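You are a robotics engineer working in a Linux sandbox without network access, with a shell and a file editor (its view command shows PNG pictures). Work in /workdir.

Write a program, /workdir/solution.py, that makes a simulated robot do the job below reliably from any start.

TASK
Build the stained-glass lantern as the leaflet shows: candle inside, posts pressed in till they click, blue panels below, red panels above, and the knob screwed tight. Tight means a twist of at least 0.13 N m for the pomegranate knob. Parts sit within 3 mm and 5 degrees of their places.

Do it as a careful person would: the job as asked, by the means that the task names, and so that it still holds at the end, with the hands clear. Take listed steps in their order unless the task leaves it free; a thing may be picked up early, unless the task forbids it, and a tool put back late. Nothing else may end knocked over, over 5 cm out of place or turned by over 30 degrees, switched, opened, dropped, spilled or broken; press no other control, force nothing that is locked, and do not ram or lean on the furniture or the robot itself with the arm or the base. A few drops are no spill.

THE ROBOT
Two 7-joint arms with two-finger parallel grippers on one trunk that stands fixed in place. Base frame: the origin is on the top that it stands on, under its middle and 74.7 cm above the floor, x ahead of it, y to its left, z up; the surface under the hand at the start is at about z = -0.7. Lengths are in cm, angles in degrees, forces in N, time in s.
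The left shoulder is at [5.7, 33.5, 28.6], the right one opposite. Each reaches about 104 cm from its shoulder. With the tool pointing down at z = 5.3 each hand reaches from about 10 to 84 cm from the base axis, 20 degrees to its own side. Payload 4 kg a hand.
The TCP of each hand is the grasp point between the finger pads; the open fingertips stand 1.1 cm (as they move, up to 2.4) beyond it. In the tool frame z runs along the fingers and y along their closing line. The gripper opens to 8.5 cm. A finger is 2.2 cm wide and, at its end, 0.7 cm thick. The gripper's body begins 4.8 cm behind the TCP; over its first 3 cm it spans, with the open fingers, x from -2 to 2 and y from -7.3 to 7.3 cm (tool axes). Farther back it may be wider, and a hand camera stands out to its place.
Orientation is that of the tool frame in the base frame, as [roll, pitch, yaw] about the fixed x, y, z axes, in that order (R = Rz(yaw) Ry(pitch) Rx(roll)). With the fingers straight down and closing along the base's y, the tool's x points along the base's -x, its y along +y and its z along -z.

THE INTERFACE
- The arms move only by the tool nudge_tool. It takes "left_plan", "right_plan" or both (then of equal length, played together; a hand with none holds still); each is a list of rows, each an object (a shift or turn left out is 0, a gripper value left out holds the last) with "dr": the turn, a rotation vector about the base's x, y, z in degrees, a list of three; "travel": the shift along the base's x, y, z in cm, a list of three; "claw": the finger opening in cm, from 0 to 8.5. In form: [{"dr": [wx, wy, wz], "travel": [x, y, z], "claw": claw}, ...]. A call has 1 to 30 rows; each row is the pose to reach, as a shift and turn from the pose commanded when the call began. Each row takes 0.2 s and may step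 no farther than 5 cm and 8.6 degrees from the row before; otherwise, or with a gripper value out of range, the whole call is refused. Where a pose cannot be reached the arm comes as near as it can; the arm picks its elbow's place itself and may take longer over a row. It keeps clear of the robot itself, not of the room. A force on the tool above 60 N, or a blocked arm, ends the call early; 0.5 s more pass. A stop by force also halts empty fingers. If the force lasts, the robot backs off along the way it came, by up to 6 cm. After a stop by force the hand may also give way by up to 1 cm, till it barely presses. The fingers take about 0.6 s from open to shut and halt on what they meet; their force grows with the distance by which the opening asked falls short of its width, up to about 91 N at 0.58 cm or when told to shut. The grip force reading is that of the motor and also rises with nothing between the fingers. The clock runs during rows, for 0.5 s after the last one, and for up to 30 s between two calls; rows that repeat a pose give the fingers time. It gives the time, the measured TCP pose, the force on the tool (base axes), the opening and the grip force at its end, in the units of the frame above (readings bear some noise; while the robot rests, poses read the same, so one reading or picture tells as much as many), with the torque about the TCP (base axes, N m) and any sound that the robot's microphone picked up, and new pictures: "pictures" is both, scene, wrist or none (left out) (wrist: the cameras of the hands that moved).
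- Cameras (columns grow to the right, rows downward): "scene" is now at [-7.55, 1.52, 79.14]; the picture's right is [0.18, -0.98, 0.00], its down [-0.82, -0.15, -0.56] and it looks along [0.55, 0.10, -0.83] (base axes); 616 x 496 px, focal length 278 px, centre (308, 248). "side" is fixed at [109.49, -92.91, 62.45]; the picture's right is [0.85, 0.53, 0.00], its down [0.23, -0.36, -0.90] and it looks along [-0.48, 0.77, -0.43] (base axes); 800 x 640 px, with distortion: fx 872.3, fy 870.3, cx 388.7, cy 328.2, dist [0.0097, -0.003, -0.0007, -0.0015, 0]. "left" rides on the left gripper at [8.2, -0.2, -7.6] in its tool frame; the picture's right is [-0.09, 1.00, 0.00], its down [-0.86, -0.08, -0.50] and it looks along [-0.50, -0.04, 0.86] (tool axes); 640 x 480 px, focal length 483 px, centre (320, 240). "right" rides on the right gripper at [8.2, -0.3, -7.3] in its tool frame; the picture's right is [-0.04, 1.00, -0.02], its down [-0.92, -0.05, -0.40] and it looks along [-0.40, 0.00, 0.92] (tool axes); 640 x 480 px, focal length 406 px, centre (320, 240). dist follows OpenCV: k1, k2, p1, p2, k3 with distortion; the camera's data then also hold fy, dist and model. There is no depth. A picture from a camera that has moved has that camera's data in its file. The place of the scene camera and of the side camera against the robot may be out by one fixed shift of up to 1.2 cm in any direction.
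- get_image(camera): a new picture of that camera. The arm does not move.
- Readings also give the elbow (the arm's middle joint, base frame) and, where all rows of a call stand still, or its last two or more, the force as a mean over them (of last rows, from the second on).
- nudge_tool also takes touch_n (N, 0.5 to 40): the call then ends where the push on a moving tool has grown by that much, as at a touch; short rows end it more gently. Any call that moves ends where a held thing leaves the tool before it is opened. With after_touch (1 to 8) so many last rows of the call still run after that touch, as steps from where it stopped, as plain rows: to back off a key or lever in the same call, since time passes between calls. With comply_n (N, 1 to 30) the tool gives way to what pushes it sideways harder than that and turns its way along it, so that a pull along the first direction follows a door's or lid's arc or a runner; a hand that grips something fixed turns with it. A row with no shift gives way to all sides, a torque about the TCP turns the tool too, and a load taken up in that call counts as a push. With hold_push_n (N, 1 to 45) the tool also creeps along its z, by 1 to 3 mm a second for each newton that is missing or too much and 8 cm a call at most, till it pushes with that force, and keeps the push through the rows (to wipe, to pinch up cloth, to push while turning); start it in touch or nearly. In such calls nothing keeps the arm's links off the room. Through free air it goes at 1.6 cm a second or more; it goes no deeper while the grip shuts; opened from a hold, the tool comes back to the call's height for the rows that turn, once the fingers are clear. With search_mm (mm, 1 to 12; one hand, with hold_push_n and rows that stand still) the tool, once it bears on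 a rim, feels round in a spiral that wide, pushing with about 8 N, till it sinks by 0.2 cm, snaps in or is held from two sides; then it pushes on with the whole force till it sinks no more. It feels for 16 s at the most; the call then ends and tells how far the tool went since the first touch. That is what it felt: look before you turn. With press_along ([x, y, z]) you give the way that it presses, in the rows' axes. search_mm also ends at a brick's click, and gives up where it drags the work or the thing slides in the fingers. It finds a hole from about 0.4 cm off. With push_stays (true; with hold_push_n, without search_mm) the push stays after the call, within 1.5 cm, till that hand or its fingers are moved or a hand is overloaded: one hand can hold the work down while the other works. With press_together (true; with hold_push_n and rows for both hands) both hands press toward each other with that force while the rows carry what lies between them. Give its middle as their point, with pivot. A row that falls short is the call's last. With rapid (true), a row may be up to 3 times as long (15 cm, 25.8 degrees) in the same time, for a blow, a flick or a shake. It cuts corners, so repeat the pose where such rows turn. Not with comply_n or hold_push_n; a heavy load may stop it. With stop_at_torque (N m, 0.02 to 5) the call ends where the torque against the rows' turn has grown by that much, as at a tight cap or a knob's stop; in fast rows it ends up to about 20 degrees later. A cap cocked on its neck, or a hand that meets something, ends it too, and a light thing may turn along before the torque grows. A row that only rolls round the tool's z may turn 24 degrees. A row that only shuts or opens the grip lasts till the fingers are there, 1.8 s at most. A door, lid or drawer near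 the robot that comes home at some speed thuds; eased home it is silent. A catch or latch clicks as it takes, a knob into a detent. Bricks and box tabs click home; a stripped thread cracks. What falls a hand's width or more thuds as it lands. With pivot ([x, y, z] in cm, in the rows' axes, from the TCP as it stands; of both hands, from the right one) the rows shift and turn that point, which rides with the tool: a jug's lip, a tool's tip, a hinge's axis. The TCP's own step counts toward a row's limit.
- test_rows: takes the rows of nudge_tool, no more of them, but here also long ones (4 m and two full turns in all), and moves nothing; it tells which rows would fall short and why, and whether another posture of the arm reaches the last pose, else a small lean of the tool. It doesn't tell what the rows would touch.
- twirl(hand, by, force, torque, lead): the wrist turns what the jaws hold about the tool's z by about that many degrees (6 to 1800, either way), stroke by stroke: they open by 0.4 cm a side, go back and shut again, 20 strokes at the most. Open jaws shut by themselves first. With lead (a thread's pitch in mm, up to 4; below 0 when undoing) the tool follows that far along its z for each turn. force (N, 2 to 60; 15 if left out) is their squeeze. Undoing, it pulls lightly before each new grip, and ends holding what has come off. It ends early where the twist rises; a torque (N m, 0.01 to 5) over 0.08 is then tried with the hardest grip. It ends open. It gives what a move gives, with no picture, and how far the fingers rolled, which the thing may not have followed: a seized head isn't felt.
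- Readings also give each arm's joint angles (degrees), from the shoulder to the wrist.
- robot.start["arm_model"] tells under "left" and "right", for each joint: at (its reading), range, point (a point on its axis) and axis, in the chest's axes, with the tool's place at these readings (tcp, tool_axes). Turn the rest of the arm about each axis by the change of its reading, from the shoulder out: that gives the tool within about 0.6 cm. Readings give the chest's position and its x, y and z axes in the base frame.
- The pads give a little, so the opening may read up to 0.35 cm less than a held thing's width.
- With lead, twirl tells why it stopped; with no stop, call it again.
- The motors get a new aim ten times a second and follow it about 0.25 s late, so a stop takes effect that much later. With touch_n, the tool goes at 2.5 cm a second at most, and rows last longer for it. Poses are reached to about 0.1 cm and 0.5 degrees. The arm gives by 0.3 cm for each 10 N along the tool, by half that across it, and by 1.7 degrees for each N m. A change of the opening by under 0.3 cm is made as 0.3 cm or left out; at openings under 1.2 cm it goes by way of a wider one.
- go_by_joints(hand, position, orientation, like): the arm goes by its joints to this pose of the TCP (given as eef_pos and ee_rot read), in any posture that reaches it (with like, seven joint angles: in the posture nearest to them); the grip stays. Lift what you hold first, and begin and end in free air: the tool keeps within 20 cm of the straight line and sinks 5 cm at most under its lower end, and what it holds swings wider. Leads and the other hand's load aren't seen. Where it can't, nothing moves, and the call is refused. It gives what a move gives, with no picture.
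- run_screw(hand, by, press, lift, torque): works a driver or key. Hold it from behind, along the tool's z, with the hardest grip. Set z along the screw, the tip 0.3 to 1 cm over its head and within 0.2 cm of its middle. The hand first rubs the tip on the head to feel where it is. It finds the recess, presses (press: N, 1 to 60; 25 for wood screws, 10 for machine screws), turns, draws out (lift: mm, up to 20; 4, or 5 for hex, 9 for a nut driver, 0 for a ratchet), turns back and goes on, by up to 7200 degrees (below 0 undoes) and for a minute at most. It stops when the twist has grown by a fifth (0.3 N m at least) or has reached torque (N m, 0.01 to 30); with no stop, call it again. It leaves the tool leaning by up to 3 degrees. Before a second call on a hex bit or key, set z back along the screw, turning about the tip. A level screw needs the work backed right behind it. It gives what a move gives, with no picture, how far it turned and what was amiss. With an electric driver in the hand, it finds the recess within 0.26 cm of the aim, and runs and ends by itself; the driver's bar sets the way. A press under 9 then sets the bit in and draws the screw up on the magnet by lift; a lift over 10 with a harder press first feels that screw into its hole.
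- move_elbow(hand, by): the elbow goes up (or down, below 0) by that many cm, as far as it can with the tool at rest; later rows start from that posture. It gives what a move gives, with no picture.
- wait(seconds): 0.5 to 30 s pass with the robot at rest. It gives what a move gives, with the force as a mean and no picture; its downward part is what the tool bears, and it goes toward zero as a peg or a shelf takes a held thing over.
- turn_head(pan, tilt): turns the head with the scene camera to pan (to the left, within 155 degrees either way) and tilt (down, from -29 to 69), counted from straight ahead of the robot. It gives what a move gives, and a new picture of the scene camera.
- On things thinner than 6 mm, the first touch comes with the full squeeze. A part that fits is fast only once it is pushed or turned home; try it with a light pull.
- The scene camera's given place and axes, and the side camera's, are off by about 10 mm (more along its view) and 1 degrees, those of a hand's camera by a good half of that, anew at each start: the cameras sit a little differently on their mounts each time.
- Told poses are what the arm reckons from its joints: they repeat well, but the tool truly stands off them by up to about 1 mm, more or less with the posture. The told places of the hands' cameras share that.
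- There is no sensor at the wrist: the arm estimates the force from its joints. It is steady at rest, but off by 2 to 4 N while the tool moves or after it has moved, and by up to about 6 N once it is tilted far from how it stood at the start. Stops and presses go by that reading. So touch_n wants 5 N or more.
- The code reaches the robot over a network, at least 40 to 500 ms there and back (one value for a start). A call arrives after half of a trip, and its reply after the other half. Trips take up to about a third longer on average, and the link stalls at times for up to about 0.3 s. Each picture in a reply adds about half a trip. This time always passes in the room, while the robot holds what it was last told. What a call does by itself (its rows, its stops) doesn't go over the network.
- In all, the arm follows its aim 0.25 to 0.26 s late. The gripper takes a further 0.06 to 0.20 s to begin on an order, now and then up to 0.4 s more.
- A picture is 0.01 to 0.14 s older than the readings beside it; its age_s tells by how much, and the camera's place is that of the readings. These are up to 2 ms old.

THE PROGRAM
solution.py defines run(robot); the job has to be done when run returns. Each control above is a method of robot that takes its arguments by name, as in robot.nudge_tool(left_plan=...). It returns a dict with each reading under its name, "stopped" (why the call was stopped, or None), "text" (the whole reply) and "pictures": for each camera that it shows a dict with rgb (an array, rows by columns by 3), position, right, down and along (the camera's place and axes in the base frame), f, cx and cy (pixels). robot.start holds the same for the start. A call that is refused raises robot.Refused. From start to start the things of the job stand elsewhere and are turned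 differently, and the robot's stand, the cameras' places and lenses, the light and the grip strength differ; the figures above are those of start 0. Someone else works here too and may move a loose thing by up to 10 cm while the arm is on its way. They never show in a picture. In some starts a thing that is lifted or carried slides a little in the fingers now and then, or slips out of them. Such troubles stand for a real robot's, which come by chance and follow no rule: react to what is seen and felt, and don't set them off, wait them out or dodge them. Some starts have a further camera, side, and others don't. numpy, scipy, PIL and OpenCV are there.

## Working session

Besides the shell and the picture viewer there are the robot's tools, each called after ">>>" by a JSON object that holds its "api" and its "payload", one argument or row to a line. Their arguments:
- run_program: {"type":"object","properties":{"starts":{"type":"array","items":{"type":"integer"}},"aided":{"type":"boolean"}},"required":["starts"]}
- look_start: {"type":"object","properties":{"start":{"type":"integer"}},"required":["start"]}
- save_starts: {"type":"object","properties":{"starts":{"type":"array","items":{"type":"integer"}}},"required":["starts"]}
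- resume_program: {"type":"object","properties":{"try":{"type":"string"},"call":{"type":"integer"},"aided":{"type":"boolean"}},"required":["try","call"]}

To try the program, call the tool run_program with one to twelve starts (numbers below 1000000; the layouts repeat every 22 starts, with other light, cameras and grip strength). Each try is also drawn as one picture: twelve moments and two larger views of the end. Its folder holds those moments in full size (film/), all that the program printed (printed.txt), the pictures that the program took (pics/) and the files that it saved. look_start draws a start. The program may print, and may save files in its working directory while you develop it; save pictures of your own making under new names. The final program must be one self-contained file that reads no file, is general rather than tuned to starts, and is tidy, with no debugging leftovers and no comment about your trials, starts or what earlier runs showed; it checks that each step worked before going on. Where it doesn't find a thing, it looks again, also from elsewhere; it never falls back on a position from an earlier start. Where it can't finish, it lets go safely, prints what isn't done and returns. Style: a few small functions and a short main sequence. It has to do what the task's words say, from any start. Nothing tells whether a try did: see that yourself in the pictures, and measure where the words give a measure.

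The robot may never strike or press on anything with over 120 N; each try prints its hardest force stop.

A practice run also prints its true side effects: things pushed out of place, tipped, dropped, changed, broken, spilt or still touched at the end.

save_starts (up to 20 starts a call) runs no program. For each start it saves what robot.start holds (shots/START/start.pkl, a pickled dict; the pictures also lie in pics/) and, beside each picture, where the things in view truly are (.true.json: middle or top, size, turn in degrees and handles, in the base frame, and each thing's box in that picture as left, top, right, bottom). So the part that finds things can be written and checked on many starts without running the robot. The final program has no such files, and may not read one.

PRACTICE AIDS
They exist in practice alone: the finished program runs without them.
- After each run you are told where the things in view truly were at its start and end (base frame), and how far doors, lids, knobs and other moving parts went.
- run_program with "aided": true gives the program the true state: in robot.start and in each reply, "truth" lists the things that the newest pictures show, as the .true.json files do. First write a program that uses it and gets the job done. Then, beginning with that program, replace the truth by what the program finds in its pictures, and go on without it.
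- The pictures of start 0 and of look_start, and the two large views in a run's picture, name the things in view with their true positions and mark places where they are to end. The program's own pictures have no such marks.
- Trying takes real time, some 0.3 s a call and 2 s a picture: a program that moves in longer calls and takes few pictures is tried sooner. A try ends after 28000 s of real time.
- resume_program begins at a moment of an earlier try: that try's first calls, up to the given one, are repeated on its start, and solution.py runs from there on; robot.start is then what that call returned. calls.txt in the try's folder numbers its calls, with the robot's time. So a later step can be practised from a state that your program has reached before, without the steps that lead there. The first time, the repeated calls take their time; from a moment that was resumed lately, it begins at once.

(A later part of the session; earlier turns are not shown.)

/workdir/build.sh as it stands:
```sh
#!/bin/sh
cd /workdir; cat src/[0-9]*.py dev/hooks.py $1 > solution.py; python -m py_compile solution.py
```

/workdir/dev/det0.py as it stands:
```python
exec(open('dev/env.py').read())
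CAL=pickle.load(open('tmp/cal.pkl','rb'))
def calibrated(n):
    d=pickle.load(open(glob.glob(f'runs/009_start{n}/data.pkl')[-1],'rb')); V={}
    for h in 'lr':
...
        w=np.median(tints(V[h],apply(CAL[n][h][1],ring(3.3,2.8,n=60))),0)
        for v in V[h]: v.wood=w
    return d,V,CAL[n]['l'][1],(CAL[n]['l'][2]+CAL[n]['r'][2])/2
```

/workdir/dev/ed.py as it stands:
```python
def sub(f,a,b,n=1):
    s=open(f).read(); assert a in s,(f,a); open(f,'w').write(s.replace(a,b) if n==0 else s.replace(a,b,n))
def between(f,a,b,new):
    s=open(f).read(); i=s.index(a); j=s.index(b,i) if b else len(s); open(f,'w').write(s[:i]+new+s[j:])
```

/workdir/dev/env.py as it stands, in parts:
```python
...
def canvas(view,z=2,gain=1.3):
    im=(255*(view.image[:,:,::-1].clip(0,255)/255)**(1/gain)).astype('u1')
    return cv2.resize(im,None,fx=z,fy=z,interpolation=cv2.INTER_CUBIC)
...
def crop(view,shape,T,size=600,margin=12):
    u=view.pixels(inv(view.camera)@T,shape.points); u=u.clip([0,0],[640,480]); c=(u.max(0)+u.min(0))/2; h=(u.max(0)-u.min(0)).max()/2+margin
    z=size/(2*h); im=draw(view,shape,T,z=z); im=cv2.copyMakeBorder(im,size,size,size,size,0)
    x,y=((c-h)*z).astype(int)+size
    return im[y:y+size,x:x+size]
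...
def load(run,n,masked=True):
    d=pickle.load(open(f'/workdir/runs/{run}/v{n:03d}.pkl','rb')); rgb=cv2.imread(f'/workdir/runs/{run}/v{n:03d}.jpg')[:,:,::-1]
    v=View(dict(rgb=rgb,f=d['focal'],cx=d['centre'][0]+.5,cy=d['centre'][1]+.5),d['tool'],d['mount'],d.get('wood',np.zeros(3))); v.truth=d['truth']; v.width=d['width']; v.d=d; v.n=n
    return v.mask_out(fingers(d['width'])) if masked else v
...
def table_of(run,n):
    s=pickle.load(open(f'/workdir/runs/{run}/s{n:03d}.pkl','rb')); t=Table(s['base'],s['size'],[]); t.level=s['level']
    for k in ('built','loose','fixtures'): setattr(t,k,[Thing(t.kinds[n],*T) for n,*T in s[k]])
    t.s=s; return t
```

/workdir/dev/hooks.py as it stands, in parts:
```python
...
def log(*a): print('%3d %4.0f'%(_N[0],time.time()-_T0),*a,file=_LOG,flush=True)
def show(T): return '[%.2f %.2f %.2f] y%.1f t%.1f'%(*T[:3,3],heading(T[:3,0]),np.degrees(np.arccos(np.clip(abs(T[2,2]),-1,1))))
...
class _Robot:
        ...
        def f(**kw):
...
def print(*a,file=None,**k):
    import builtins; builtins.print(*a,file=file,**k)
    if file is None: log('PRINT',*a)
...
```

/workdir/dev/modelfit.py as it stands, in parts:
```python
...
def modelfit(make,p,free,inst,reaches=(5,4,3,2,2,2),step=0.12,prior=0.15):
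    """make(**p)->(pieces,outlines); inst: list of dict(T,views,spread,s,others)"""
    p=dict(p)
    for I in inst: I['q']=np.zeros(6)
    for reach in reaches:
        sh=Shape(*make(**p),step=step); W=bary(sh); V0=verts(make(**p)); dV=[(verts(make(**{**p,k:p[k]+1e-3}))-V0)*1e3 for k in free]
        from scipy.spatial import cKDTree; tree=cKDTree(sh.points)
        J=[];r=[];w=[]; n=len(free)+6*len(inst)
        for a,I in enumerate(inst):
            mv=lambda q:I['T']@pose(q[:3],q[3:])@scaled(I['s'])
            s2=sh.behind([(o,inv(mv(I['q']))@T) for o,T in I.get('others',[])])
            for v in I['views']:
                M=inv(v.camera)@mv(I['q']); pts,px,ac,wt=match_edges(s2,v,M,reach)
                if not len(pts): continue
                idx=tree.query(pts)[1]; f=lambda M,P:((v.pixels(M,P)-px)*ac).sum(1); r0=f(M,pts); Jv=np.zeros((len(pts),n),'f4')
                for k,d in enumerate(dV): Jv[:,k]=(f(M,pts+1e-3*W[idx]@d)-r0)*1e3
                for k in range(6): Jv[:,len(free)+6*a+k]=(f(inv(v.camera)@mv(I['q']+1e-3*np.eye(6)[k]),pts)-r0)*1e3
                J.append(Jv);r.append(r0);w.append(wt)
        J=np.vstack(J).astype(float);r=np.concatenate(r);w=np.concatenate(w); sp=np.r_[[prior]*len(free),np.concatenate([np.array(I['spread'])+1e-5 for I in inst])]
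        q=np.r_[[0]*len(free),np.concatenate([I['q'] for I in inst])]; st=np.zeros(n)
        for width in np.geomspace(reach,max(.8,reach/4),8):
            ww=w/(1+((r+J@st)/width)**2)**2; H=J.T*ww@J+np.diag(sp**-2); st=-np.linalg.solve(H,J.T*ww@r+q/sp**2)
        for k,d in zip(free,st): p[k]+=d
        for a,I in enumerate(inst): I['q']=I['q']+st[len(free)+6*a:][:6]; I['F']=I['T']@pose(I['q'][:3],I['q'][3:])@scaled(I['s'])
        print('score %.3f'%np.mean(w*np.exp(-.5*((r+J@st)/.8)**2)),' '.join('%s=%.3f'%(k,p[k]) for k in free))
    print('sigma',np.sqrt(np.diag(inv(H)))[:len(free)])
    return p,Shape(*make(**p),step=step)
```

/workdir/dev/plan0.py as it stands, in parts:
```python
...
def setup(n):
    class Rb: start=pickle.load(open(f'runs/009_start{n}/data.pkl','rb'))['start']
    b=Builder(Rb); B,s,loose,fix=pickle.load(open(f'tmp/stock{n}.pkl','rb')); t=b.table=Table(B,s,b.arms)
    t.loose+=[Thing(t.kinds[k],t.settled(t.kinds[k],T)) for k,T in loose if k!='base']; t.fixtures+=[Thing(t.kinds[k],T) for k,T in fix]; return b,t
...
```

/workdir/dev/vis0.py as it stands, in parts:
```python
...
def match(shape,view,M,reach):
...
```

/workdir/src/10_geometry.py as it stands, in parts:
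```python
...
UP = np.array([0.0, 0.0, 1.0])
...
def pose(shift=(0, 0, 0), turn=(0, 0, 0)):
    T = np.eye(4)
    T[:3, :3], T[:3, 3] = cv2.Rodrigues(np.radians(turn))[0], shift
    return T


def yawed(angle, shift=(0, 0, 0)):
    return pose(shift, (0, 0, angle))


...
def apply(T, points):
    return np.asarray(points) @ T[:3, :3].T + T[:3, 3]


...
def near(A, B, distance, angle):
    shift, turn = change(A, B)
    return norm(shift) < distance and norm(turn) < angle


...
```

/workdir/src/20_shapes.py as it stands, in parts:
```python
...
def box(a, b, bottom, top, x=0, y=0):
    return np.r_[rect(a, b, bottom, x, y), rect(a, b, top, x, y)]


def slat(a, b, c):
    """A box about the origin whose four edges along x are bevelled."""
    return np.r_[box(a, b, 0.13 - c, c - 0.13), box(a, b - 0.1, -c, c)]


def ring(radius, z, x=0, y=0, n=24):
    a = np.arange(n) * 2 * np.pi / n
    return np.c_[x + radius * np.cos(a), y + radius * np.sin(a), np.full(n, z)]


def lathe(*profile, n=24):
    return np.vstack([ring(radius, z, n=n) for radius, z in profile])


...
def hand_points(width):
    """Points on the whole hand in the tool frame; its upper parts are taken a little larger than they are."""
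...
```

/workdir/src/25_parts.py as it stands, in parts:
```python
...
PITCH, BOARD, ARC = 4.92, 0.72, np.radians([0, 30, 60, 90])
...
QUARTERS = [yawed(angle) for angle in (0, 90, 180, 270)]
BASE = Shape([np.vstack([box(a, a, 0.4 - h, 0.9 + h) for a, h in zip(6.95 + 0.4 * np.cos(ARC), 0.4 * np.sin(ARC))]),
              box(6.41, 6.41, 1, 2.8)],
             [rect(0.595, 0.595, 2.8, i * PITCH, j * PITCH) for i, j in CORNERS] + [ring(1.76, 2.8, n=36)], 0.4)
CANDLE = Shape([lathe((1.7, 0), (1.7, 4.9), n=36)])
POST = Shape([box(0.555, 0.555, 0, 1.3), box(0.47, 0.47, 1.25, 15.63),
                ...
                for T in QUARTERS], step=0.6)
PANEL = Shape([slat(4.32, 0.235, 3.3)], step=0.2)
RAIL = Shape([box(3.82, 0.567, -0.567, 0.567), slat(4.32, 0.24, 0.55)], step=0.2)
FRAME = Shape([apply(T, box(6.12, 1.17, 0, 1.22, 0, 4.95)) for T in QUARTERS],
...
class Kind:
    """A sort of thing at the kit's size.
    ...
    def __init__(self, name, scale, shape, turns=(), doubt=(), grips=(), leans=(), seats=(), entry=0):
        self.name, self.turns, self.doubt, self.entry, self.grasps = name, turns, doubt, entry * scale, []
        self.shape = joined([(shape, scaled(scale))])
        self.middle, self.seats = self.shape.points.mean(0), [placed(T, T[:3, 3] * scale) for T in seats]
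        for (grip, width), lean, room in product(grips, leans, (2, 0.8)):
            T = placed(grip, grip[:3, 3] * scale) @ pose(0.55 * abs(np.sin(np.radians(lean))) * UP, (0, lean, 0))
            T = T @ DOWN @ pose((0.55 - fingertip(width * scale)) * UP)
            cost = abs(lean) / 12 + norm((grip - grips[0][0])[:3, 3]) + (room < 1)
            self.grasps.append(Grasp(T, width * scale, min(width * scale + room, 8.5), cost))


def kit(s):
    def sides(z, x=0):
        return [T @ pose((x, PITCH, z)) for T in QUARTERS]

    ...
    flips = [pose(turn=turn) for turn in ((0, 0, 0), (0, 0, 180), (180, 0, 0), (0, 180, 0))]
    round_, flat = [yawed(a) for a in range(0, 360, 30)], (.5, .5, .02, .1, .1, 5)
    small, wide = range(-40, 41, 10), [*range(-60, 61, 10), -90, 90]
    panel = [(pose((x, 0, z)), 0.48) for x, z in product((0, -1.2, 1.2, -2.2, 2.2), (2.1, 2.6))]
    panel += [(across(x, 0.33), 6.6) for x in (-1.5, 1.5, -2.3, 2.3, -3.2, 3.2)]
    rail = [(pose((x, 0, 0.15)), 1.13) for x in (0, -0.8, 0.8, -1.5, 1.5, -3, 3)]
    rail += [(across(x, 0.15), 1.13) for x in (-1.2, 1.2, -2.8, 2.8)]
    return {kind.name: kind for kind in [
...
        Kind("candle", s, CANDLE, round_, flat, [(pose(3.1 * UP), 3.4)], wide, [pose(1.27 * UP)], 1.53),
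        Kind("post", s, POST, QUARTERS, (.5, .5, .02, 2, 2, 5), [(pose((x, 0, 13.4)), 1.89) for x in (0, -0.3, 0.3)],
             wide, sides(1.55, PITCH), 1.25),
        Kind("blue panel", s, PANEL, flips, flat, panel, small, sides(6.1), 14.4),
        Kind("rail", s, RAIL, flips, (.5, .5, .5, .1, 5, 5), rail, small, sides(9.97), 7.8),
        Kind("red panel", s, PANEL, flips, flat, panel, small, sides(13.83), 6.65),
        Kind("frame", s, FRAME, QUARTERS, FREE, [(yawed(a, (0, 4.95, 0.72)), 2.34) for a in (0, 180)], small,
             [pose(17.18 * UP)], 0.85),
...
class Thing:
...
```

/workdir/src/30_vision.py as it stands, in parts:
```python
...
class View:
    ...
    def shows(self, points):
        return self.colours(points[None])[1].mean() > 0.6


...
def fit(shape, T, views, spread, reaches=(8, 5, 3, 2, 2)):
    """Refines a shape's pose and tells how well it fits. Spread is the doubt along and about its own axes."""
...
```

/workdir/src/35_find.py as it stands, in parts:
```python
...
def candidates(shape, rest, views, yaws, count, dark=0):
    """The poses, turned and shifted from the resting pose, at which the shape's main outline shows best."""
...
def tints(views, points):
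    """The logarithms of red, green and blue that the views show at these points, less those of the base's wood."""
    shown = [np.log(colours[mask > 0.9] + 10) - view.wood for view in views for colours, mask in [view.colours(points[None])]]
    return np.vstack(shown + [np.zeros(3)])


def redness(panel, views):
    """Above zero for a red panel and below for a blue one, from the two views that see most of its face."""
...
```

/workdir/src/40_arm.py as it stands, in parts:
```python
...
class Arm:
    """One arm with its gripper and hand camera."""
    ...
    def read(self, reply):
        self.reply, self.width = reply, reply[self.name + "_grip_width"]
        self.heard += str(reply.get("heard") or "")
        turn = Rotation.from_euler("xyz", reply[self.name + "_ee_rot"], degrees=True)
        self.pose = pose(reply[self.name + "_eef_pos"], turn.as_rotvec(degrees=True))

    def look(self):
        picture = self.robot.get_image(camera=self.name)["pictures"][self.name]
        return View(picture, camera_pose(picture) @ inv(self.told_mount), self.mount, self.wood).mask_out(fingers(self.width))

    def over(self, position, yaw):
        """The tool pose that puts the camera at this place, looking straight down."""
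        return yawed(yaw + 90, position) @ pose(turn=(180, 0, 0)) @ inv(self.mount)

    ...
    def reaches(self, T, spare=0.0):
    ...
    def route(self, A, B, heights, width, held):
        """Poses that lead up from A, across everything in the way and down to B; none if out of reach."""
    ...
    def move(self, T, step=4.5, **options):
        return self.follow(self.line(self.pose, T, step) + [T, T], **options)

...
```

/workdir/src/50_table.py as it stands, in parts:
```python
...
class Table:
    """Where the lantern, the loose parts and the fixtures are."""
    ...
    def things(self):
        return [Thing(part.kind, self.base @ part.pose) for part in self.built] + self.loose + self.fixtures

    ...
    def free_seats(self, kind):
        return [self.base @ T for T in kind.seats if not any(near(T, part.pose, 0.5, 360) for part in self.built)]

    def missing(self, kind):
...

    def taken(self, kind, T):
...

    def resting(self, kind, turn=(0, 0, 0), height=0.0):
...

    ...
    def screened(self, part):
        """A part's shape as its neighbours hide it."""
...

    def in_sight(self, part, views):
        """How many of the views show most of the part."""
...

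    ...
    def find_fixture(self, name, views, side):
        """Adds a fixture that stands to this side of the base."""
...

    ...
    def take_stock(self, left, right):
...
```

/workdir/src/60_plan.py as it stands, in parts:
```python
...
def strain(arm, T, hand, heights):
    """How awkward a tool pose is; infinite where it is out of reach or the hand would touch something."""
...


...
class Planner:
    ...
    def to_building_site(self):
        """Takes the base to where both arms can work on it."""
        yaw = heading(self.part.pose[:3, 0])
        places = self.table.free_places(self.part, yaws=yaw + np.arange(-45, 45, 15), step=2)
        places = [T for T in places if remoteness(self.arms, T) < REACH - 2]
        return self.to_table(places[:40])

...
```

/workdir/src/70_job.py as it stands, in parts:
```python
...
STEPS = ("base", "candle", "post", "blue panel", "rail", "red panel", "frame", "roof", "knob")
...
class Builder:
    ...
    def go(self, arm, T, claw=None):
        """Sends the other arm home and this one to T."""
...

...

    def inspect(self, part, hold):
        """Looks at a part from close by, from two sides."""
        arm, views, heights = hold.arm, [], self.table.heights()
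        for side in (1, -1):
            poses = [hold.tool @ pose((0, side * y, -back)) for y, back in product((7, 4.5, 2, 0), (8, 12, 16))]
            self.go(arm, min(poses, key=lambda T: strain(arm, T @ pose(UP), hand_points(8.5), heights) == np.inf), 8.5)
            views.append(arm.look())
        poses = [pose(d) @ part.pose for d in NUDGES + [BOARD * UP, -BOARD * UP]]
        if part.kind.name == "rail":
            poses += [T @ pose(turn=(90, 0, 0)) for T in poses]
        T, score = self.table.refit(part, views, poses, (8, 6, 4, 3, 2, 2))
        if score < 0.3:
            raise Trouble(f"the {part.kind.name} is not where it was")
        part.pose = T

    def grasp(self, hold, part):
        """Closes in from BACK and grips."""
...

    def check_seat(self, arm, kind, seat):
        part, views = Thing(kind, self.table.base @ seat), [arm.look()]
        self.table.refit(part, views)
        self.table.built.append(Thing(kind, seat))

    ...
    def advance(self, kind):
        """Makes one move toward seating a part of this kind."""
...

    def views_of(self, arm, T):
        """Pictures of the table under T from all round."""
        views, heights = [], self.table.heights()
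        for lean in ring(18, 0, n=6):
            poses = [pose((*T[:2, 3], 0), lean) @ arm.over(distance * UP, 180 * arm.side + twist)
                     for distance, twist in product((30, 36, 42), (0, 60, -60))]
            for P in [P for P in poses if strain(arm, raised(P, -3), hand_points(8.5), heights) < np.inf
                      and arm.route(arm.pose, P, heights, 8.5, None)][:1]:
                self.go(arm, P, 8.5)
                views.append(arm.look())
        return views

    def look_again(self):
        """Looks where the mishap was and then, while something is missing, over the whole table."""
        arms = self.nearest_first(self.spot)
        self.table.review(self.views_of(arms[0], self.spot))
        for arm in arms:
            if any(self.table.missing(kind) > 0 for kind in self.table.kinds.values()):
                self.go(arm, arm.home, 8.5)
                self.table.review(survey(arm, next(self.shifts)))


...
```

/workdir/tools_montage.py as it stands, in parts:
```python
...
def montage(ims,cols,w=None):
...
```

```bash
cd /workdir && export OMP_NUM_THREADS=1 OPENBLAS_NUM_THREADS=1; sed -i 's/pts,px,ac,wt=match_edges(s2,v,M,reach)/pts,px,ac,shp,wt=match_edges(s2,v,M,reach); wt=wt*shp/' dev/modelfit.py; cat >> dev/modelfit.py <<'E'
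def inspected(runs,what,spread=(.5,.5,.05,0,0,5)):
    import re; inst=[]
    for r in runs:
        for l in open(f'runs/{r}/log.txt'):
            m=re.match(r' *(\d+) .*plan (\w+) (%s) .*from \[(\S+) (\S+) (\S+)\] y(\S+) t0'%what,l)
            if not m: continue
            n=int(m[1]); sn=max(k for k in (int(f[-7:-4]) for f in glob.glob(f'runs/{r}/s*.pkl')) if k<n); t=table_of(r,sn)
            p=min(t.loose,key=lambda p:norm(p.pose[:2,3]-[float(m[4]),float(m[5])])); vs=[load(r,n-2),load(r,n)]
            if abs(p.pose[2,2])<.9: continue
            T=fit(t.screened(p),p.pose,vs,spread)[0]
            inst.append(dict(T=T,views=vs,spread=spread,s=t.size,others=[(y.kind.shape,y.pose) for y in t.things() if y is not p]))
    return inst
E
cat > /tmp/a.py <<'E'
exec(open('/workdir/dev/modelfit.py').read())
R=['013_start36','012_start32','013_start35']
def bar(a,w,f,c,h): return np.r_[box(a,w,c-h,h-c),box(a,f,-h,h)]
p=dict(a=4.32,w=.235,f=.135,c=.13,h=3.3); make=lambda **k:([bar(**k)+[0,0,k['h']-3.3]],[])
modelfit(make,p,list(p),inspected(R,r'\w+ panel'),reaches=(3,2,2),step=.2)
p=dict(r=1.69,h=4.9,c=.12,e=.12); make=lambda r,h,c,e:([lathe((r,0),(r,h-c),(r-e,h),n=36)],[])
inst=inspected(R,'candle'); p,sh=modelfit(make,p,list(p),inst,reaches=(5,3,2,2),step=.3)
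cv2.imwrite('/tmp/m.png',np.hstack([crop(I['views'][0],sh,I['F'],420) for I in inst[:3]]))
E
python /tmp/a.py
```

```text
score 0.543 a=4.252 w=0.237 f=0.153 c=0.176 h=3.339
score 0.559 a=4.259 w=0.232 f=0.152 c=0.158 h=3.339
score 0.545 a=4.258 w=0.233 f=0.154 c=0.169 h=3.343
sigma [0.005 0.004 0.002 0.011 0.006]
score 0.401 r=1.650 h=4.938 c=0.047 e=0.024
score 0.449 r=1.667 h=4.955 c=0.105 e=0.044
score 0.466 r=1.681 h=4.955 c=0.179 e=0.057
score 0.482 r=1.684 h=4.959 c=0.258 e=0.060
sigma [0.006 0.034 0.052 0.009]
```

View /tmp/m.png

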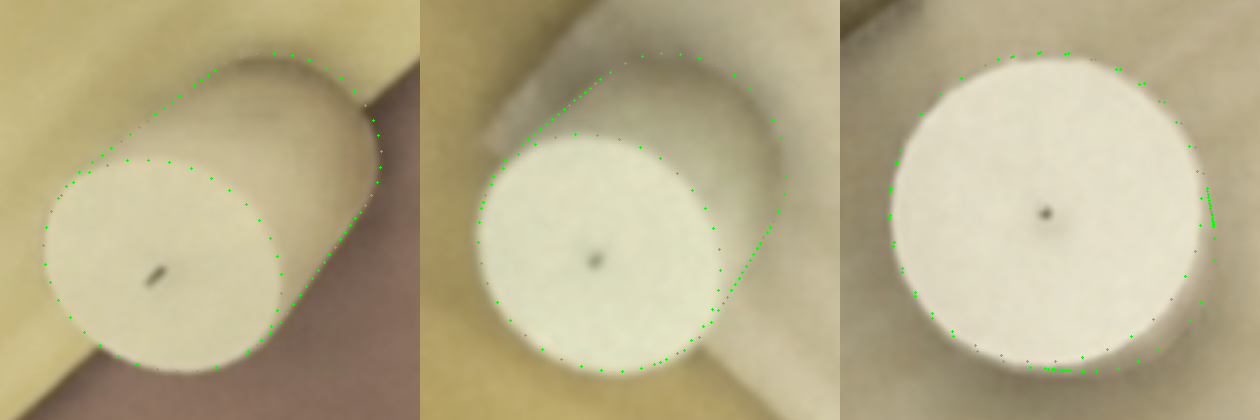

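```bash
cd /workdir && export OMP_NUM_THREADS=1 OPENBLAS_NUM_THREADS=1; cat > /tmp/a.py <<'E'
exec(open('/workdir/dev/modelfit.py').read())
R=['013_start36','012_start32','013_start35']
p=dict(r=1.62,h=4.9); make=lambda r,h:([lathe((r,0),(r,h),n=36)],[])
inst=inspected(R,'candle')
for I in inst: modelfit(make,p,list(p),[I],reaches=(5,3,2),step=.3)
p=dict(a=3.82,w=.567,b=4.28,u=.24); make=lambda a,w,b,u:([box(a,w,-.567,2*w-.567),slat(b,u,.55)],[])
modelfit(make,p,list(p),inspected(R,'rail',(.5,.5,.3,0,2,5)),reaches=(3,2,2),step=.2)
E
python /tmp/a.py | awk 'NR%4==3'; grep -h -A2 "plan left candle" runs/01[23]*/log.txt | grep "{}" | cut -c1-100; cat dev/det5.py
```

```text
score 0.545 r=1.691 h=4.870
score 0.484 r=1.680 h=4.903
score 0.453 r=1.608 h=4.922
score 0.412 a=3.880 w=0.531 b=4.322 u=0.242
 77  273     l  {} [42.36, 40.63, 5.32] F [0.2, -0.5, 0.8] w 3.33 72.4 
 89  299     l  {} [47.1, 27.18, 3.95] F [-0.4, -0.9, -0.7] w 3.4 50.5 
 89  298     l  {} [40.78, 25.33, 4.77] F [2.1, 0.9, 1.1] w 3.35 43.2 
exec(open('dev/det0.py').read())
for n in list(CAL)[int(sys.argv[1])::2]:
    d,V,B,s=calibrated(n); t=time.time(); tb=Table(B,s,[]); left,right=V['l'],V['r']
    tb.take_stock(left,right); t=time.time()-t
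    bad=[]
    for x in d['truth'][1:]:
        e,p=min(((norm(x['centre'][:2]-p.pose[:2,3]),p) for p in tb.loose),key=lambda a:a[0])
        tilt=np.degrees(np.arccos(abs(p.pose[2,2])))
        if e>.3 or not all(w in x['name'] for w in p.kind.name.split()) or abs(tilt-x['tilt'])>3 or abs(p.points[:,2].min()-x['foot_top_z'][0])>.25: bad.append((x['name'],x['tilt'],p.kind.name,'%.2f'%e,round(tilt),'%.2f'%(p.points[:,2].min()-x['foot_top_z'][0])))
    print(n,len(tb.loose),[f.pose[:2,3].round(1).tolist() for f in tb.fixtures],'%.0fs'%t,bad or '')
    pickle.dump((B,s,[(t.kind.name,t.pose) for t in tb.loose],[(t.kind.name,t.pose) for t in tb.fixtures]),open(f'tmp/stock{n}.pkl','wb'))
```

```bash
cd /workdir && export OMP_NUM_THREADS=1 OPENBLAS_NUM_THREADS=1; python - <<'E'
exec(open('dev/ed.py').read())
f='src/25_parts.py'
sub(f,'lathe((1.7, 0), (1.7, 4.9), n=36)','lathe((1.67, 0), (1.67, 4.9), n=36)')
sub(f,'slat(4.32, 0.235, 3.3)','slat(4.27, 0.235, 3.3)')
sub(f,'slat(4.32, 0.24, 0.55)','slat(4.29, 0.24, 0.55)')
sub(f,'''Kind("base", s, BASE, QUARTERS, flat, [(yawed(a, (0, 4.05, 2.2)), 4.7) for a in (0, 180)], small, [pose()]),''',
'''Kind("base", s, BASE, [pose()], flat, [(T @ yawed(a, (0, 4.05, 2.2)), 4.7) for T, a in product(QUARTERS, (0, 180))],
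             small, [pose()]),''')
sub(f,'norm((grip - grips[0][0])[:3, 3])','min(3, norm((grip - grips[0][0])[:3, 3]))')
f='src/60_plan.py'
sub(f,'yaws=yaw + np.arange(-45, 45, 15)','yaws=yaw + np.array([0, 12, -12, 24, -24])')
f='src/70_job.py'
between(f,'    def inspect(','        poses = [pose(d) @ part.pose','''    def views_from(self, arm, choices):
        """One picture for each list of tool poses, from the first of them that the hand can take."""
        views, heights = [], self.table.heights()
        for poses in choices:
            for T in poses:
                if strain(arm, T @ pose(UP), hand_points(8.5), heights) < np.inf and arm.route(arm.pose, T, heights, 8.5, None):
                    self.go(arm, T, 8.5)
                    views.append(arm.look())
                    break
        return views

    def inspect(self, part, hold):
        """Looks at a part from close by, from two sides."""
        ways = list(product(((7, 0), (4.5, 0), (2, 0), (2, -15), (0, -25), (-2, -15)), (8, 12, 16)))
        views = self.views_from(hold.arm, [[hold.tool @ pose((0, side * y, -back), (side * roll, 0, 0)) for (y, roll), back in ways]
                                           for side in (1, -1)])
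''')
between(f,'    def views_of(','    def look_again','''    def views_of(self, arm, T):
        """Pictures of the table under T from all round."""
        return self.views_from(arm, [[pose((*T[:2, 3], 0), lean) @ arm.over(distance * UP, 180 * arm.side + twist)
                                      for distance, twist in product((30, 36, 42), (0, 60, -60))] for lean in ring(18, 0, n=6)])

''')
E
cat > dev/mock.py <<'E'
exec(open('dev/plan0.py').read().split('def simulate')[0])
OUT=[]
def follow(a,poses,claw=None,**o):
    for A,B in zip([a.pose]+poses,poses): assert near(A,B,5,8.6),'step'
    if not o and not all(a.reaches(T,-.6) for T in poses): OUT.append('!UNREACH'+show(poses[-1]))
    a.pose=poses[-1]; a.heard='snap'
    if claw is not None: a.width=claw or a.want
    return True
Arm.follow=follow; Arm.look=lambda a:None
def lower(a,T,h): a.pose=T; return 0
Arm.lower=lower
def refit(t,p,views,*a,**k):
    if len(views)<2 and a: OUT.append('!VIEWS%d'%len(views))
    return p.pose,1
Table.refit=refit
def sight(b,arm,T):
    for aside in ((0.7, 0.8, 1.5), (0, 0, 0)): arm.move(pose(aside) @ T)
Builder.sight=sight; Builder.screw_knob=lambda *a:None
Builder.check_seat=lambda b,arm,kind,seat:b.table.built.append(Thing(kind,seat))
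_g=Builder.grasp
def g(b,h,p): h.arm.want=h.grasp.width; _g(b,h,p)
Builder.grasp=g
_c=Builder.carry_out
def c(b,part,p):
    lean=np.degrees(np.arccos(-p.start.grasp.pose[2,2]))
    OUT.append(p.start.arm.name[0]+('%.0f'%lean if lean>1 else '') if p.seated else '%s(%s %s %s->%s)'%('HAND' if p.meeting else 'relay',p.start.arm.name[0],part.kind.name,part.pose[:2,3].round(),p.goal.pose[:2,3].round())); _c(b,part,p)
Builder.carry_out=c
def simulate(b):
    t=b.table; OUT.clear()
    for a in b.arms: a.pose=a.home
    for i in range(30):
        todo=[k for k in map(t.kinds.get,STEPS) if t.free_seats(k)]
        if not todo: break
        try: b.advance(todo[0])
        except Trouble as e: OUT.append('FAIL %s %s'%(todo[0].name,e)); break
        except RuntimeError: break
    return ' '.join(OUT)
if __name__=='__main__':
    for n in sys.argv[1:]:
        b,t=setup(int(n)); t0=time.time(); print(n,simulate(b),'%.0fs'%(time.time()-t0))
E
(python dev/det5.py 0 & python dev/det5.py 1; wait) | cut -c1-250; (python dev/mock.py 23 24 27 28 32 35 & python dev/mock.py 36 38 39 41 43; wait)
```

```text
24 21 [[18.1, -1.9], [48.0, 30.1], [51.8, -24.6]] 38s [('lantern roof', 0, 'roof', '0.13', 0, '0.26')]
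28 21 [[26.5, -20.2], [53.6, 19.1], [57.0, -36.9]] 36s 
35 21 [[24.1, 7.0], [56.1, 31.7], [61.4, -27.0]] 36s 
38 21 [[18.2, -1.9], [44.4, 36.4], [52.6, -19.5]] 37s 
41 20 [[23.5, -4.8], [56.6, 11.6], [52.7, -44.4]] 34s [('blue lattice panel', 0, 'blue panel', '7.19', 0, '0.11'), ('cross rail', 0, 'blue panel', '2.19', 0, '-0.63'), ('lantern roof', 0, 'roof', '0.05', 0, '0.28')]
23 21 [[30.3, -20.0], [54.4, 13.9], [52.1, -42.7]] 35s 
27 21 [[20.7, -3.7], [49.9, 23.5], [50.5, -35.9]] 36s [('cross rail', 0, 'rail', '0.28', 0, '0.27')]
32 21 [[23.0, 5.1], [54.5, 28.4], [59.8, -26.0]] 37s [('lantern roof', 6, 'roof', '0.52', 7, '0.21')]
36 21 [[24.2, 7.4], [54.5, 30.2], [60.8, -27.9]] 37s 
39 21 [[20.6, 8.1], [46.4, 28.9], [55.6, -27.6]] 37s 
43 21 [[21.8, -4.2], [57.9, 17.6], [52.6, -39.2]] 34s 
36 relay(l base [65.  4.]->[48. -2.]) l l l l l r r r r r r r r10 r r r r l l l 17s
38 relay(l base [54.  8.]->[44.  8.]) l10 l l l l r r r r r r r r r r r r l l l 19s
39 l10 l l l l r r r r r l r HAND(r rail [ 48. -43.]->[ 34. -24.]) r r r r r l l l 18s
41 l30 l20 l10 l10 l r r r r r r r10 FAIL rail no part can be taken 9s
43 l l10 l l l r r r r r r r relay(r rail [ 20. -41.]->[ 34. -40.]) r r r r r l l10 l 17s
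23 !VIEWS1 l40 l20 l20 l l r r r r r r HAND(r rail [ 34. -59.]->[30. 12.]) l FAIL rail no part can be taken 12s
24 l l10 l l l r r r r r20 r r r r r r r l l l 15s
27 l l10 l10 l10 l r r r r r r10 r relay(r rail [ 23. -35.]->[ 30. -40.]) r r r r r l10 l20 relay(l knob [42. 39.]->[42. 24.]) r 20s
28 l30 l30 l10 l10 l r r r r r r r r r r r r l10 l20 r 15s
32 l l l l l r r r r r r r relay(r rail [ 54. -15.]->[ 38. -24.]) r r r r r l l l 16s
35 relay(l base [55.  3.]->[52.  0.]) l30 l10 l l l r r r r r r10 r r r r r r l l l 17s
```

```bash
cd /workdir && export OMP_NUM_THREADS=1 OPENBLAS_NUM_THREADS=1; cat dev/det0.py | head -30; cat > dev/det7.py <<'E'
exec(open('dev/det0.py').read())
_r=Table.refit; L=[]
def r(t,p,*a,**k):
    o=_r(t,p,*a,**k); L.append((p.kind.name.split()[-1],*o)); return o
Table.refit=r
for n in list(CAL)[int(sys.argv[1])::2]:
    d,V,B,s=calibrated(n); tb=Table(B,s,[]); L.clear(); tb.take_stock(V['l'],V['r']); out=[]
    for k in ('panel','rail','candle','frame','roof','post','knob'):
        tr=[x['centre'][:2] for x in d['truth'] if k in x['name']] or [p.pose[:2,3] for p in tb.loose if p.kind.name==k]
        F=[(norm(tr-T[:2,3],axis=1),s) for kk,T,s in L if kk==k]
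        out.append('%s %.2f/%.2f'%(k,min(max([s for e,s in F if e[i]<.6]+[0]) for i in range(len(tr))),max([s for e,s in F if e.min()>1.5]+[0])))
    print(n,*out)
E
(python dev/det7.py 0 & python dev/det7.py 1; wait)
```

```text
exec(open('dev/env.py').read())
CAL=pickle.load(open('tmp/cal.pkl','rb'))
def calibrated(n):
    d=pickle.load(open(glob.glob(f'runs/009_start{n}/data.pkl')[-1],'rb')); V={}
    for h in 'lr':
        V[h]=[View(d['views'][h+'s%d'%k]['picture'],d['views'][h+'s%d'%k]['tool'],CAL[n][h][0],np.zeros(3)).mask_out(fingers(8.53)) for k in (0,1,2,3,8,7,6,5,4)]
        w=np.median(tints(V[h],apply(CAL[n][h][1],ring(3.3,2.8,n=60))),0)
        for v in V[h]: v.wood=w
    return d,V,CAL[n]['l'][1],(CAL[n]['l'][2]+CAL[n]['r'][2])/2
24 panel 0.61/0.40 rail 0.65/0.60 candle 0.63/0.27 frame 0.81/0.41 roof 0.75/0.44 post 0.72/0.36 knob 0.61/0.35
28 panel 0.72/0.37 rail 0.61/0.57 candle 0.59/0.21 frame 0.83/0.37 roof 0.79/0.44 post 0.74/0.23 knob 0.56/0.32
35 panel 0.71/0.37 rail 0.71/0.63 candle 0.61/0.25 frame 0.86/0.41 roof 0.76/0.49 post 0.76/0.27 knob 0.61/0.27
38 panel 0.72/0.32 rail 0.74/0.56 candle 0.58/0.37 frame 0.78/0.36 roof 0.69/0.44 post 0.68/0.32 knob 0.62/0.25
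41 panel 0.00/0.49 rail 0.00/0.46 candle 0.63/0.37 frame 0.88/0.39 roof 0.73/0.48 post 0.71/0.31 knob 0.61/0.29
23 panel 0.69/0.35 rail 0.69/0.48 candle 0.62/0.27 frame 0.83/0.37 roof 0.75/0.46 post 0.72/0.23 knob 0.65/0.30
27 panel 0.56/0.42 rail 0.54/0.47 candle 0.71/0.37 frame 0.78/0.39 roof 0.76/0.49 post 0.71/0.27 knob 0.63/0.00
32 panel 0.75/0.22 rail 0.77/0.62 candle 0.60/0.30 frame 0.79/0.34 roof 0.67/0.43 post 0.64/0.24 knob 0.65/0.43
36 panel 0.70/0.41 rail 0.60/0.56 candle 0.66/0.52 frame 0.78/0.41 roof 0.72/0.45 post 0.69/0.26 knob 0.69/0.34
39 panel 0.68/0.39 rail 0.71/0.57 candle 0.62/0.39 frame 0.81/0.43 roof 0.77/0.49 post 0.74/0.26 knob 0.67/0.36
43 panel 0.74/0.42 rail 0.75/0.53 candle 0.63/0.33 frame 0.80/0.35 roof 0.74/0.44 post 0.67/0.28 knob 0.59/0.25
```

```bash
cd /workdir && export OMP_NUM_THREADS=1 OPENBLAS_NUM_THREADS=1; cat > /tmp/a.py <<'E'
exec(open('dev/det0.py').read())
d,V,B,s=calibrated(41); tb=Table(B,s,[]); k=tb.kinds['blue panel']
tb.find_fixture('leaflet',V['l'][6:]+V['r'],(-1,0));tb.find_fixture('panel board',V['r'],(0,-1))
C=candidates(k.shape,tb.resting(k,(0,0,0),BOARD),V['r'],np.arange(0,180,4),60)
for x in d['truth']:
    if 'panel' in x['name']:
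        i=min(range(len(C)),key=lambda i:norm(C[i][:2,3]-x['centre'][:2])); print(x['name'],x['centre'],x['yaw'],i,show(C[i]),tb.in_sight(Thing(k,C[i]),V['r']),sum(v.shows(Thing(k,C[i]).points) for v in V['r']))
cv2.imwrite('/tmp/m.png',montage([canvas(v,.7) for v in V['r'][:6]],3))
E
python /tmp/a.py
```

```text
blue lattice panel [64.7, -51.4, 3.2] -92.0 0 [64.82 -51.29 3.29] yaw 88.0 tilt 0.0 4 4
red lattice panel [66.6, -38.9, 3.2] -97.0 1 [66.62 -38.84 3.29] yaw 84.0 tilt 0.0 4 4
blue lattice panel [53.9, -51.0, 3.2] 88.0 8 [54.02 -48.14 3.29] yaw 88.0 tilt 0.0 4 4
red lattice panel [61.5, -50.6, 3.2] -107.0 6 [61.52 -50.54 3.29] yaw 72.0 tilt 0.0 4 4
blue lattice panel [46.7, -52.2, 3.2] 96.0 5 [46.82 -52.19 3.29] yaw 96.0 tilt 0.0 5 5
red lattice panel [47.6, -37.7, 3.2] -90.0 3 [47.57 -37.79 3.29] yaw 92.0 tilt 0.0 5 5
blue lattice panel [59.8, -38.0, 3.2] 87.0 4 [59.87 -38.09 3.29] yaw 88.0 tilt 0.0 4 4
red lattice panel [52.0, -38.4, 3.2] 89.0 2 [52.07 -38.39 3.29] yaw 88.0 tilt 0.0 5 5
```

```bash
cd /workdir && export OMP_NUM_THREADS=1 OPENBLAS_NUM_THREADS=1; python - <<'E'
exec(open('dev/ed.py').read())
f='src/50_table.py'
between(f,'    def find(self','    def sort_panels','''    def judge(self, kind, poses, views):
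        """Fits a part at each of the poses that is free and in sight; the best fits first. Rails aren't yellow."""
        fits = []
        for T in poses:
            if not self.taken(kind, T) and self.in_sight(Thing(kind, T), views) > 1:
                T, score = self.refit(Thing(kind, T), views)
                yellow = np.median(tints(views, apply(T, 0.5 * kind.shape.points)) @ (-1, 2, -1))
                fits.append((T, score - max(0, yellow) * (kind.name == "rail")))
        return sorted(fits, key=last, reverse=True)

    def find(self, kind, views, rests):
        """Adds those missing parts of this kind that the views show in one of the resting poses."""
        poses, count = [], 50 if kind.name == "rail" else 4 * self.missing(kind) + 6
        for rest in rests:
            radius = norm(apply(rest, kind.shape.points)[:, :2], axis=1).max()
            alike = sum(np.allclose(rest[2], (rest @ turn)[2]) for turn in kind.turns)
            poses += candidates(kind.shape, rest, views, np.arange(0, 360 / alike, 17 / radius), count, kind.name in ("post", "knob"))
        lengthwise = np.eye(3)[np.ptp(kind.shape.points, axis=0).argmax()]
        for enough in (0.62, 0.5):
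            fits = self.judge(kind, poses, views) if self.missing(kind) > 0 else []
            for T, score in fits:
                if self.missing(kind) > 0 and score > enough and not self.taken(kind, T):
                    self.loose.append(Thing(kind, T, redness(T, views)))
            unsure = [T for T, score in fits if not self.taken(kind, T)][:8]
            poses = [T @ pose(d * lengthwise) for T in unsure for d in np.linspace(-3.5, 3.5, 11)]

''')
E
cat > /tmp/a.py <<'E'
exec(open('dev/mock.py').read().split("if __name__")[0])
b,t=setup(23); print(simulate(b))
for p in t.loose+t.fixtures: print(p.kind.name,show(p.pose))
h=t.heights(); im=cv2.applyColorMap((np.sqrt((h.close-t.level).clip(0)/30).clip(0,1)*255).astype('u1'),cv2.COLORMAP_TURBO)[100:650,150:1000][::-1,::-1]; cv2.imwrite('/tmp/m.png',im)
E
python /tmp/a.py & python dev/det5.py 0 | tail -1; wait
```

```text
!VIEWS1 l40 l20 l20 l l r r r r r r HAND(r rail [ 34. -59.]->[30. 12.]) l FAIL rail no part can be taken
frame [63.22 7.91 0.33] yaw 83.5 tilt 0.0
roof [66.11 19.85 0.33] yaw 3.1 tilt 0.0
knob [45.62 21.29 0.33] yaw 0.2 tilt 0.0
red panel [59.33 -36.40 3.73] yaw 87.3 tilt 0.0
red panel [45.98 -48.84 3.73] yaw 90.5 tilt 0.0
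red panel [62.11 -37.60 3.73] yaw 79.0 tilt 0.0
red panel [49.75 -36.29 3.73] yaw 85.1 tilt 0.0
rail [37.82 -34.52 0.91] yaw 89.8 tilt 90.0
pedestal [6.25 33.48 -0.41] yaw 0.0 tilt 0.0
pedestal [6.21 -33.48 -0.41] yaw 0.0 tilt 0.0
leaflet [30.31 -19.99 -0.61] yaw -3.0 tilt 0.0
post board [54.38 13.93 -0.41] yaw -0.5 tilt 0.0
panel board [52.06 -42.68 -0.41] yaw -2.7 tilt 0.0
43 21 [[21.8, -4.2], [57.9, 17.6], [52.6, -39.2]] 38s 
```

View /tmp/m.png

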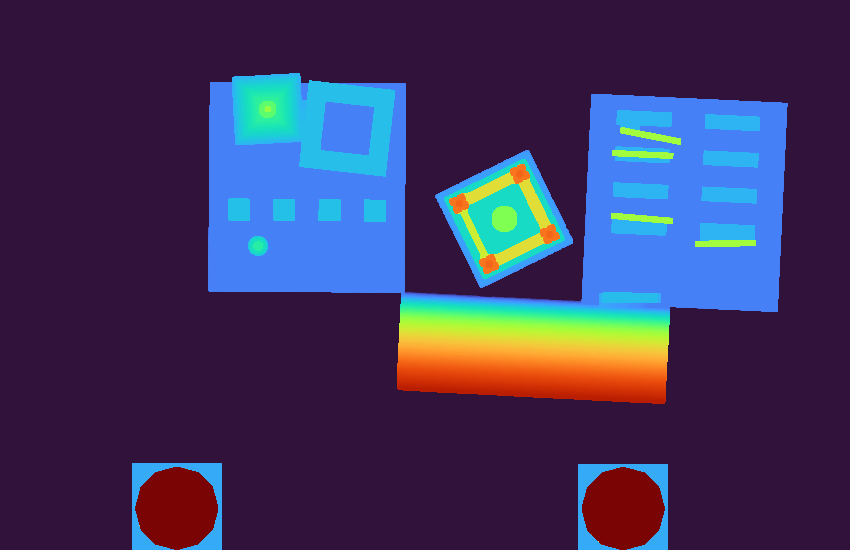

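```bash
cd /workdir && export OMP_NUM_THREADS=1 OPENBLAS_NUM_THREADS=1; python - <<'E'
exec(open('dev/ed.py').read())
f='src/25_parts.py'
sub(f,'leans, (2, 0.8))','leans, (2, 0.8, 0.4))')
sub(f,'+ (room < 1)','+ (room < 1) + 4 * (room < 0.5)')
f='src/70_job.py'
sub(f,'''            arm.look()
            raise RuntimeError("stop")
''','''            self.screw_knob(arm)
''')
sub(f,'''    def check_seat(''','''    def screw_knob(self, arm):
        arm.look()
        for i in range(5):
            arm.read(self.robot.twirl(hand=arm.name, by=360, force=15, lead=1.0, torque=0.06))
            log(arm.reply["text"])
            arm.held = None
            arm.look()
        raise RuntimeError("stop")

    def check_seat(''')
E
python dev/mock.py 23; echo "RESUME='/workdir/runs/013_start36/s561.pkl'" > tmp/r.py; ./build.sh tmp/r.py
```

```text
23 l30 l20 l20 l l r r r r r r HAND(r rail [ 34. -59.]->[30. 12.]) l HAND(r rail [ 38. -35.]->[30. 12.]) l r r r r l10 l20 r 28s
```

>>> {"api": "resume_program", "payload": {
  "try": "013_start36",
  "call": 561,
  "aided": true
}}

```text
start 36: the program ran to its end; ended at 1377 s after 81 calls; force stops 0; side effects: the hand isn't clear of lantern knob; picture: runs/014_start36/film.png
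truly, at the start (base frame, cm): lantern base middle [65.3, 4.2, 0.6], turned -76.0 degrees; lantern candle middle [40.7, 25.2, 2.4], turned 68.0 degrees; blue lattice panel middle [71.4, -33.0, 3.2], turned -73.0 degrees; red lattice panel middle [72.9, -19.7, 3.2], turned -83.0 degrees; cross rail middle [54.5, -27.6, 0.5], turned 102.0 degrees; blue lattice panel middle [64.4, -21.1, 3.2], turned -66.0 degrees; red lattice panel middle [56.3, -22.1, 3.2], turned 96.0 degrees; cross rail middle [28.2, -31.0, -0.3], turned -122.0 degrees; blue lattice panel middle [59.4, -20.7, 3.2], turned -98.0 degrees; red lattice panel middle [60.5, -34.3, 3.2], turned -74.0 degrees; cross rail middle [47.6, -22.5, 0.5], turned 91.0 degrees; blue lattice panel middle [68.1, -33.5, 3.2], turned 96.0 degrees; red lattice panel middle [57.7, -34.7, 3.2], turned -84.0 degrees; cross rail middle [51.8, -42.9, 0.5], turned -42.0 degrees; top frame middle [62.6, 28.4, 0.5], turned -53.0 degrees; lantern roof middle [57.1, 40.8, 3.0], turned -63.0 degrees
truly, at the end (base frame, cm): lantern base middle [54.0, -1.8, 0.6], turned -168.0 degrees; lantern candle middle [54.0, -1.8, 2.9], turned 38.0 degrees; blue lattice panel middle [52.9, 2.9, 5.2], turned 12.0 degrees; red lattice panel middle [49.2, -2.9, 12.9], turned -77.0 degrees; cross rail middle [53.0, 3.0, 9.1], turned 12.0 degrees; blue lattice panel middle [58.7, -0.8, 5.2], turned 103.0 degrees; red lattice panel middle [55.0, -6.6, 12.9], turned 12.0 degrees; cross rail middle [49.3, -2.9, 9.1], turned -78.0 degrees; blue lattice panel middle [49.3, -2.9, 5.3], turned -78.0 degrees; red lattice panel middle [52.8, 3.0, 12.9], turned 12.0 degrees; cross rail middle [58.7, -0.8, 9.1], turned -78.0 degrees; blue lattice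 panel middle [55.0, -6.5, 5.2], turned -168.0 degrees; red lattice panel middle [58.8, -0.8, 12.9], turned 102.0 degrees; cross rail middle [55.1, -6.5, 9.1], turned 12.0 degrees; top frame middle [53.9, -1.9, 16.9], turned -168.0 degrees; lantern roof middle [53.9, -1.9, 19.8], turned -78.0 degrees
Traceback (most recent call last):
  File "solution.py", line 1316, in run
    restore(b,robot,s); resumed(b)
                        ~~~~~~~^^^
  File "solution.py", line 1205, in resumed
    builder.advance(to_do[0])
    ~~~~~~~~~~~~~~~^^^^^^^^^^
  File "solution.py", line 1272, in g
    try: r=f(*a,**k)
           ~^^^^^^^^
  File "solution.py", line 1171, in advance
    self.carry_out(part, plan)
    ~~~~~~~~~~~~~~^^^^^^^^^^^^
  File "solution.py", line 1148, in carry_out
    self.screw_knob(arm)
    ~~~~~~~~~~~~~~~^^^^^
  File "solution.py", line 1131, in screw_knob
    raise RuntimeError("stop")
RuntimeError: stop

calls 642 wall 1902
```

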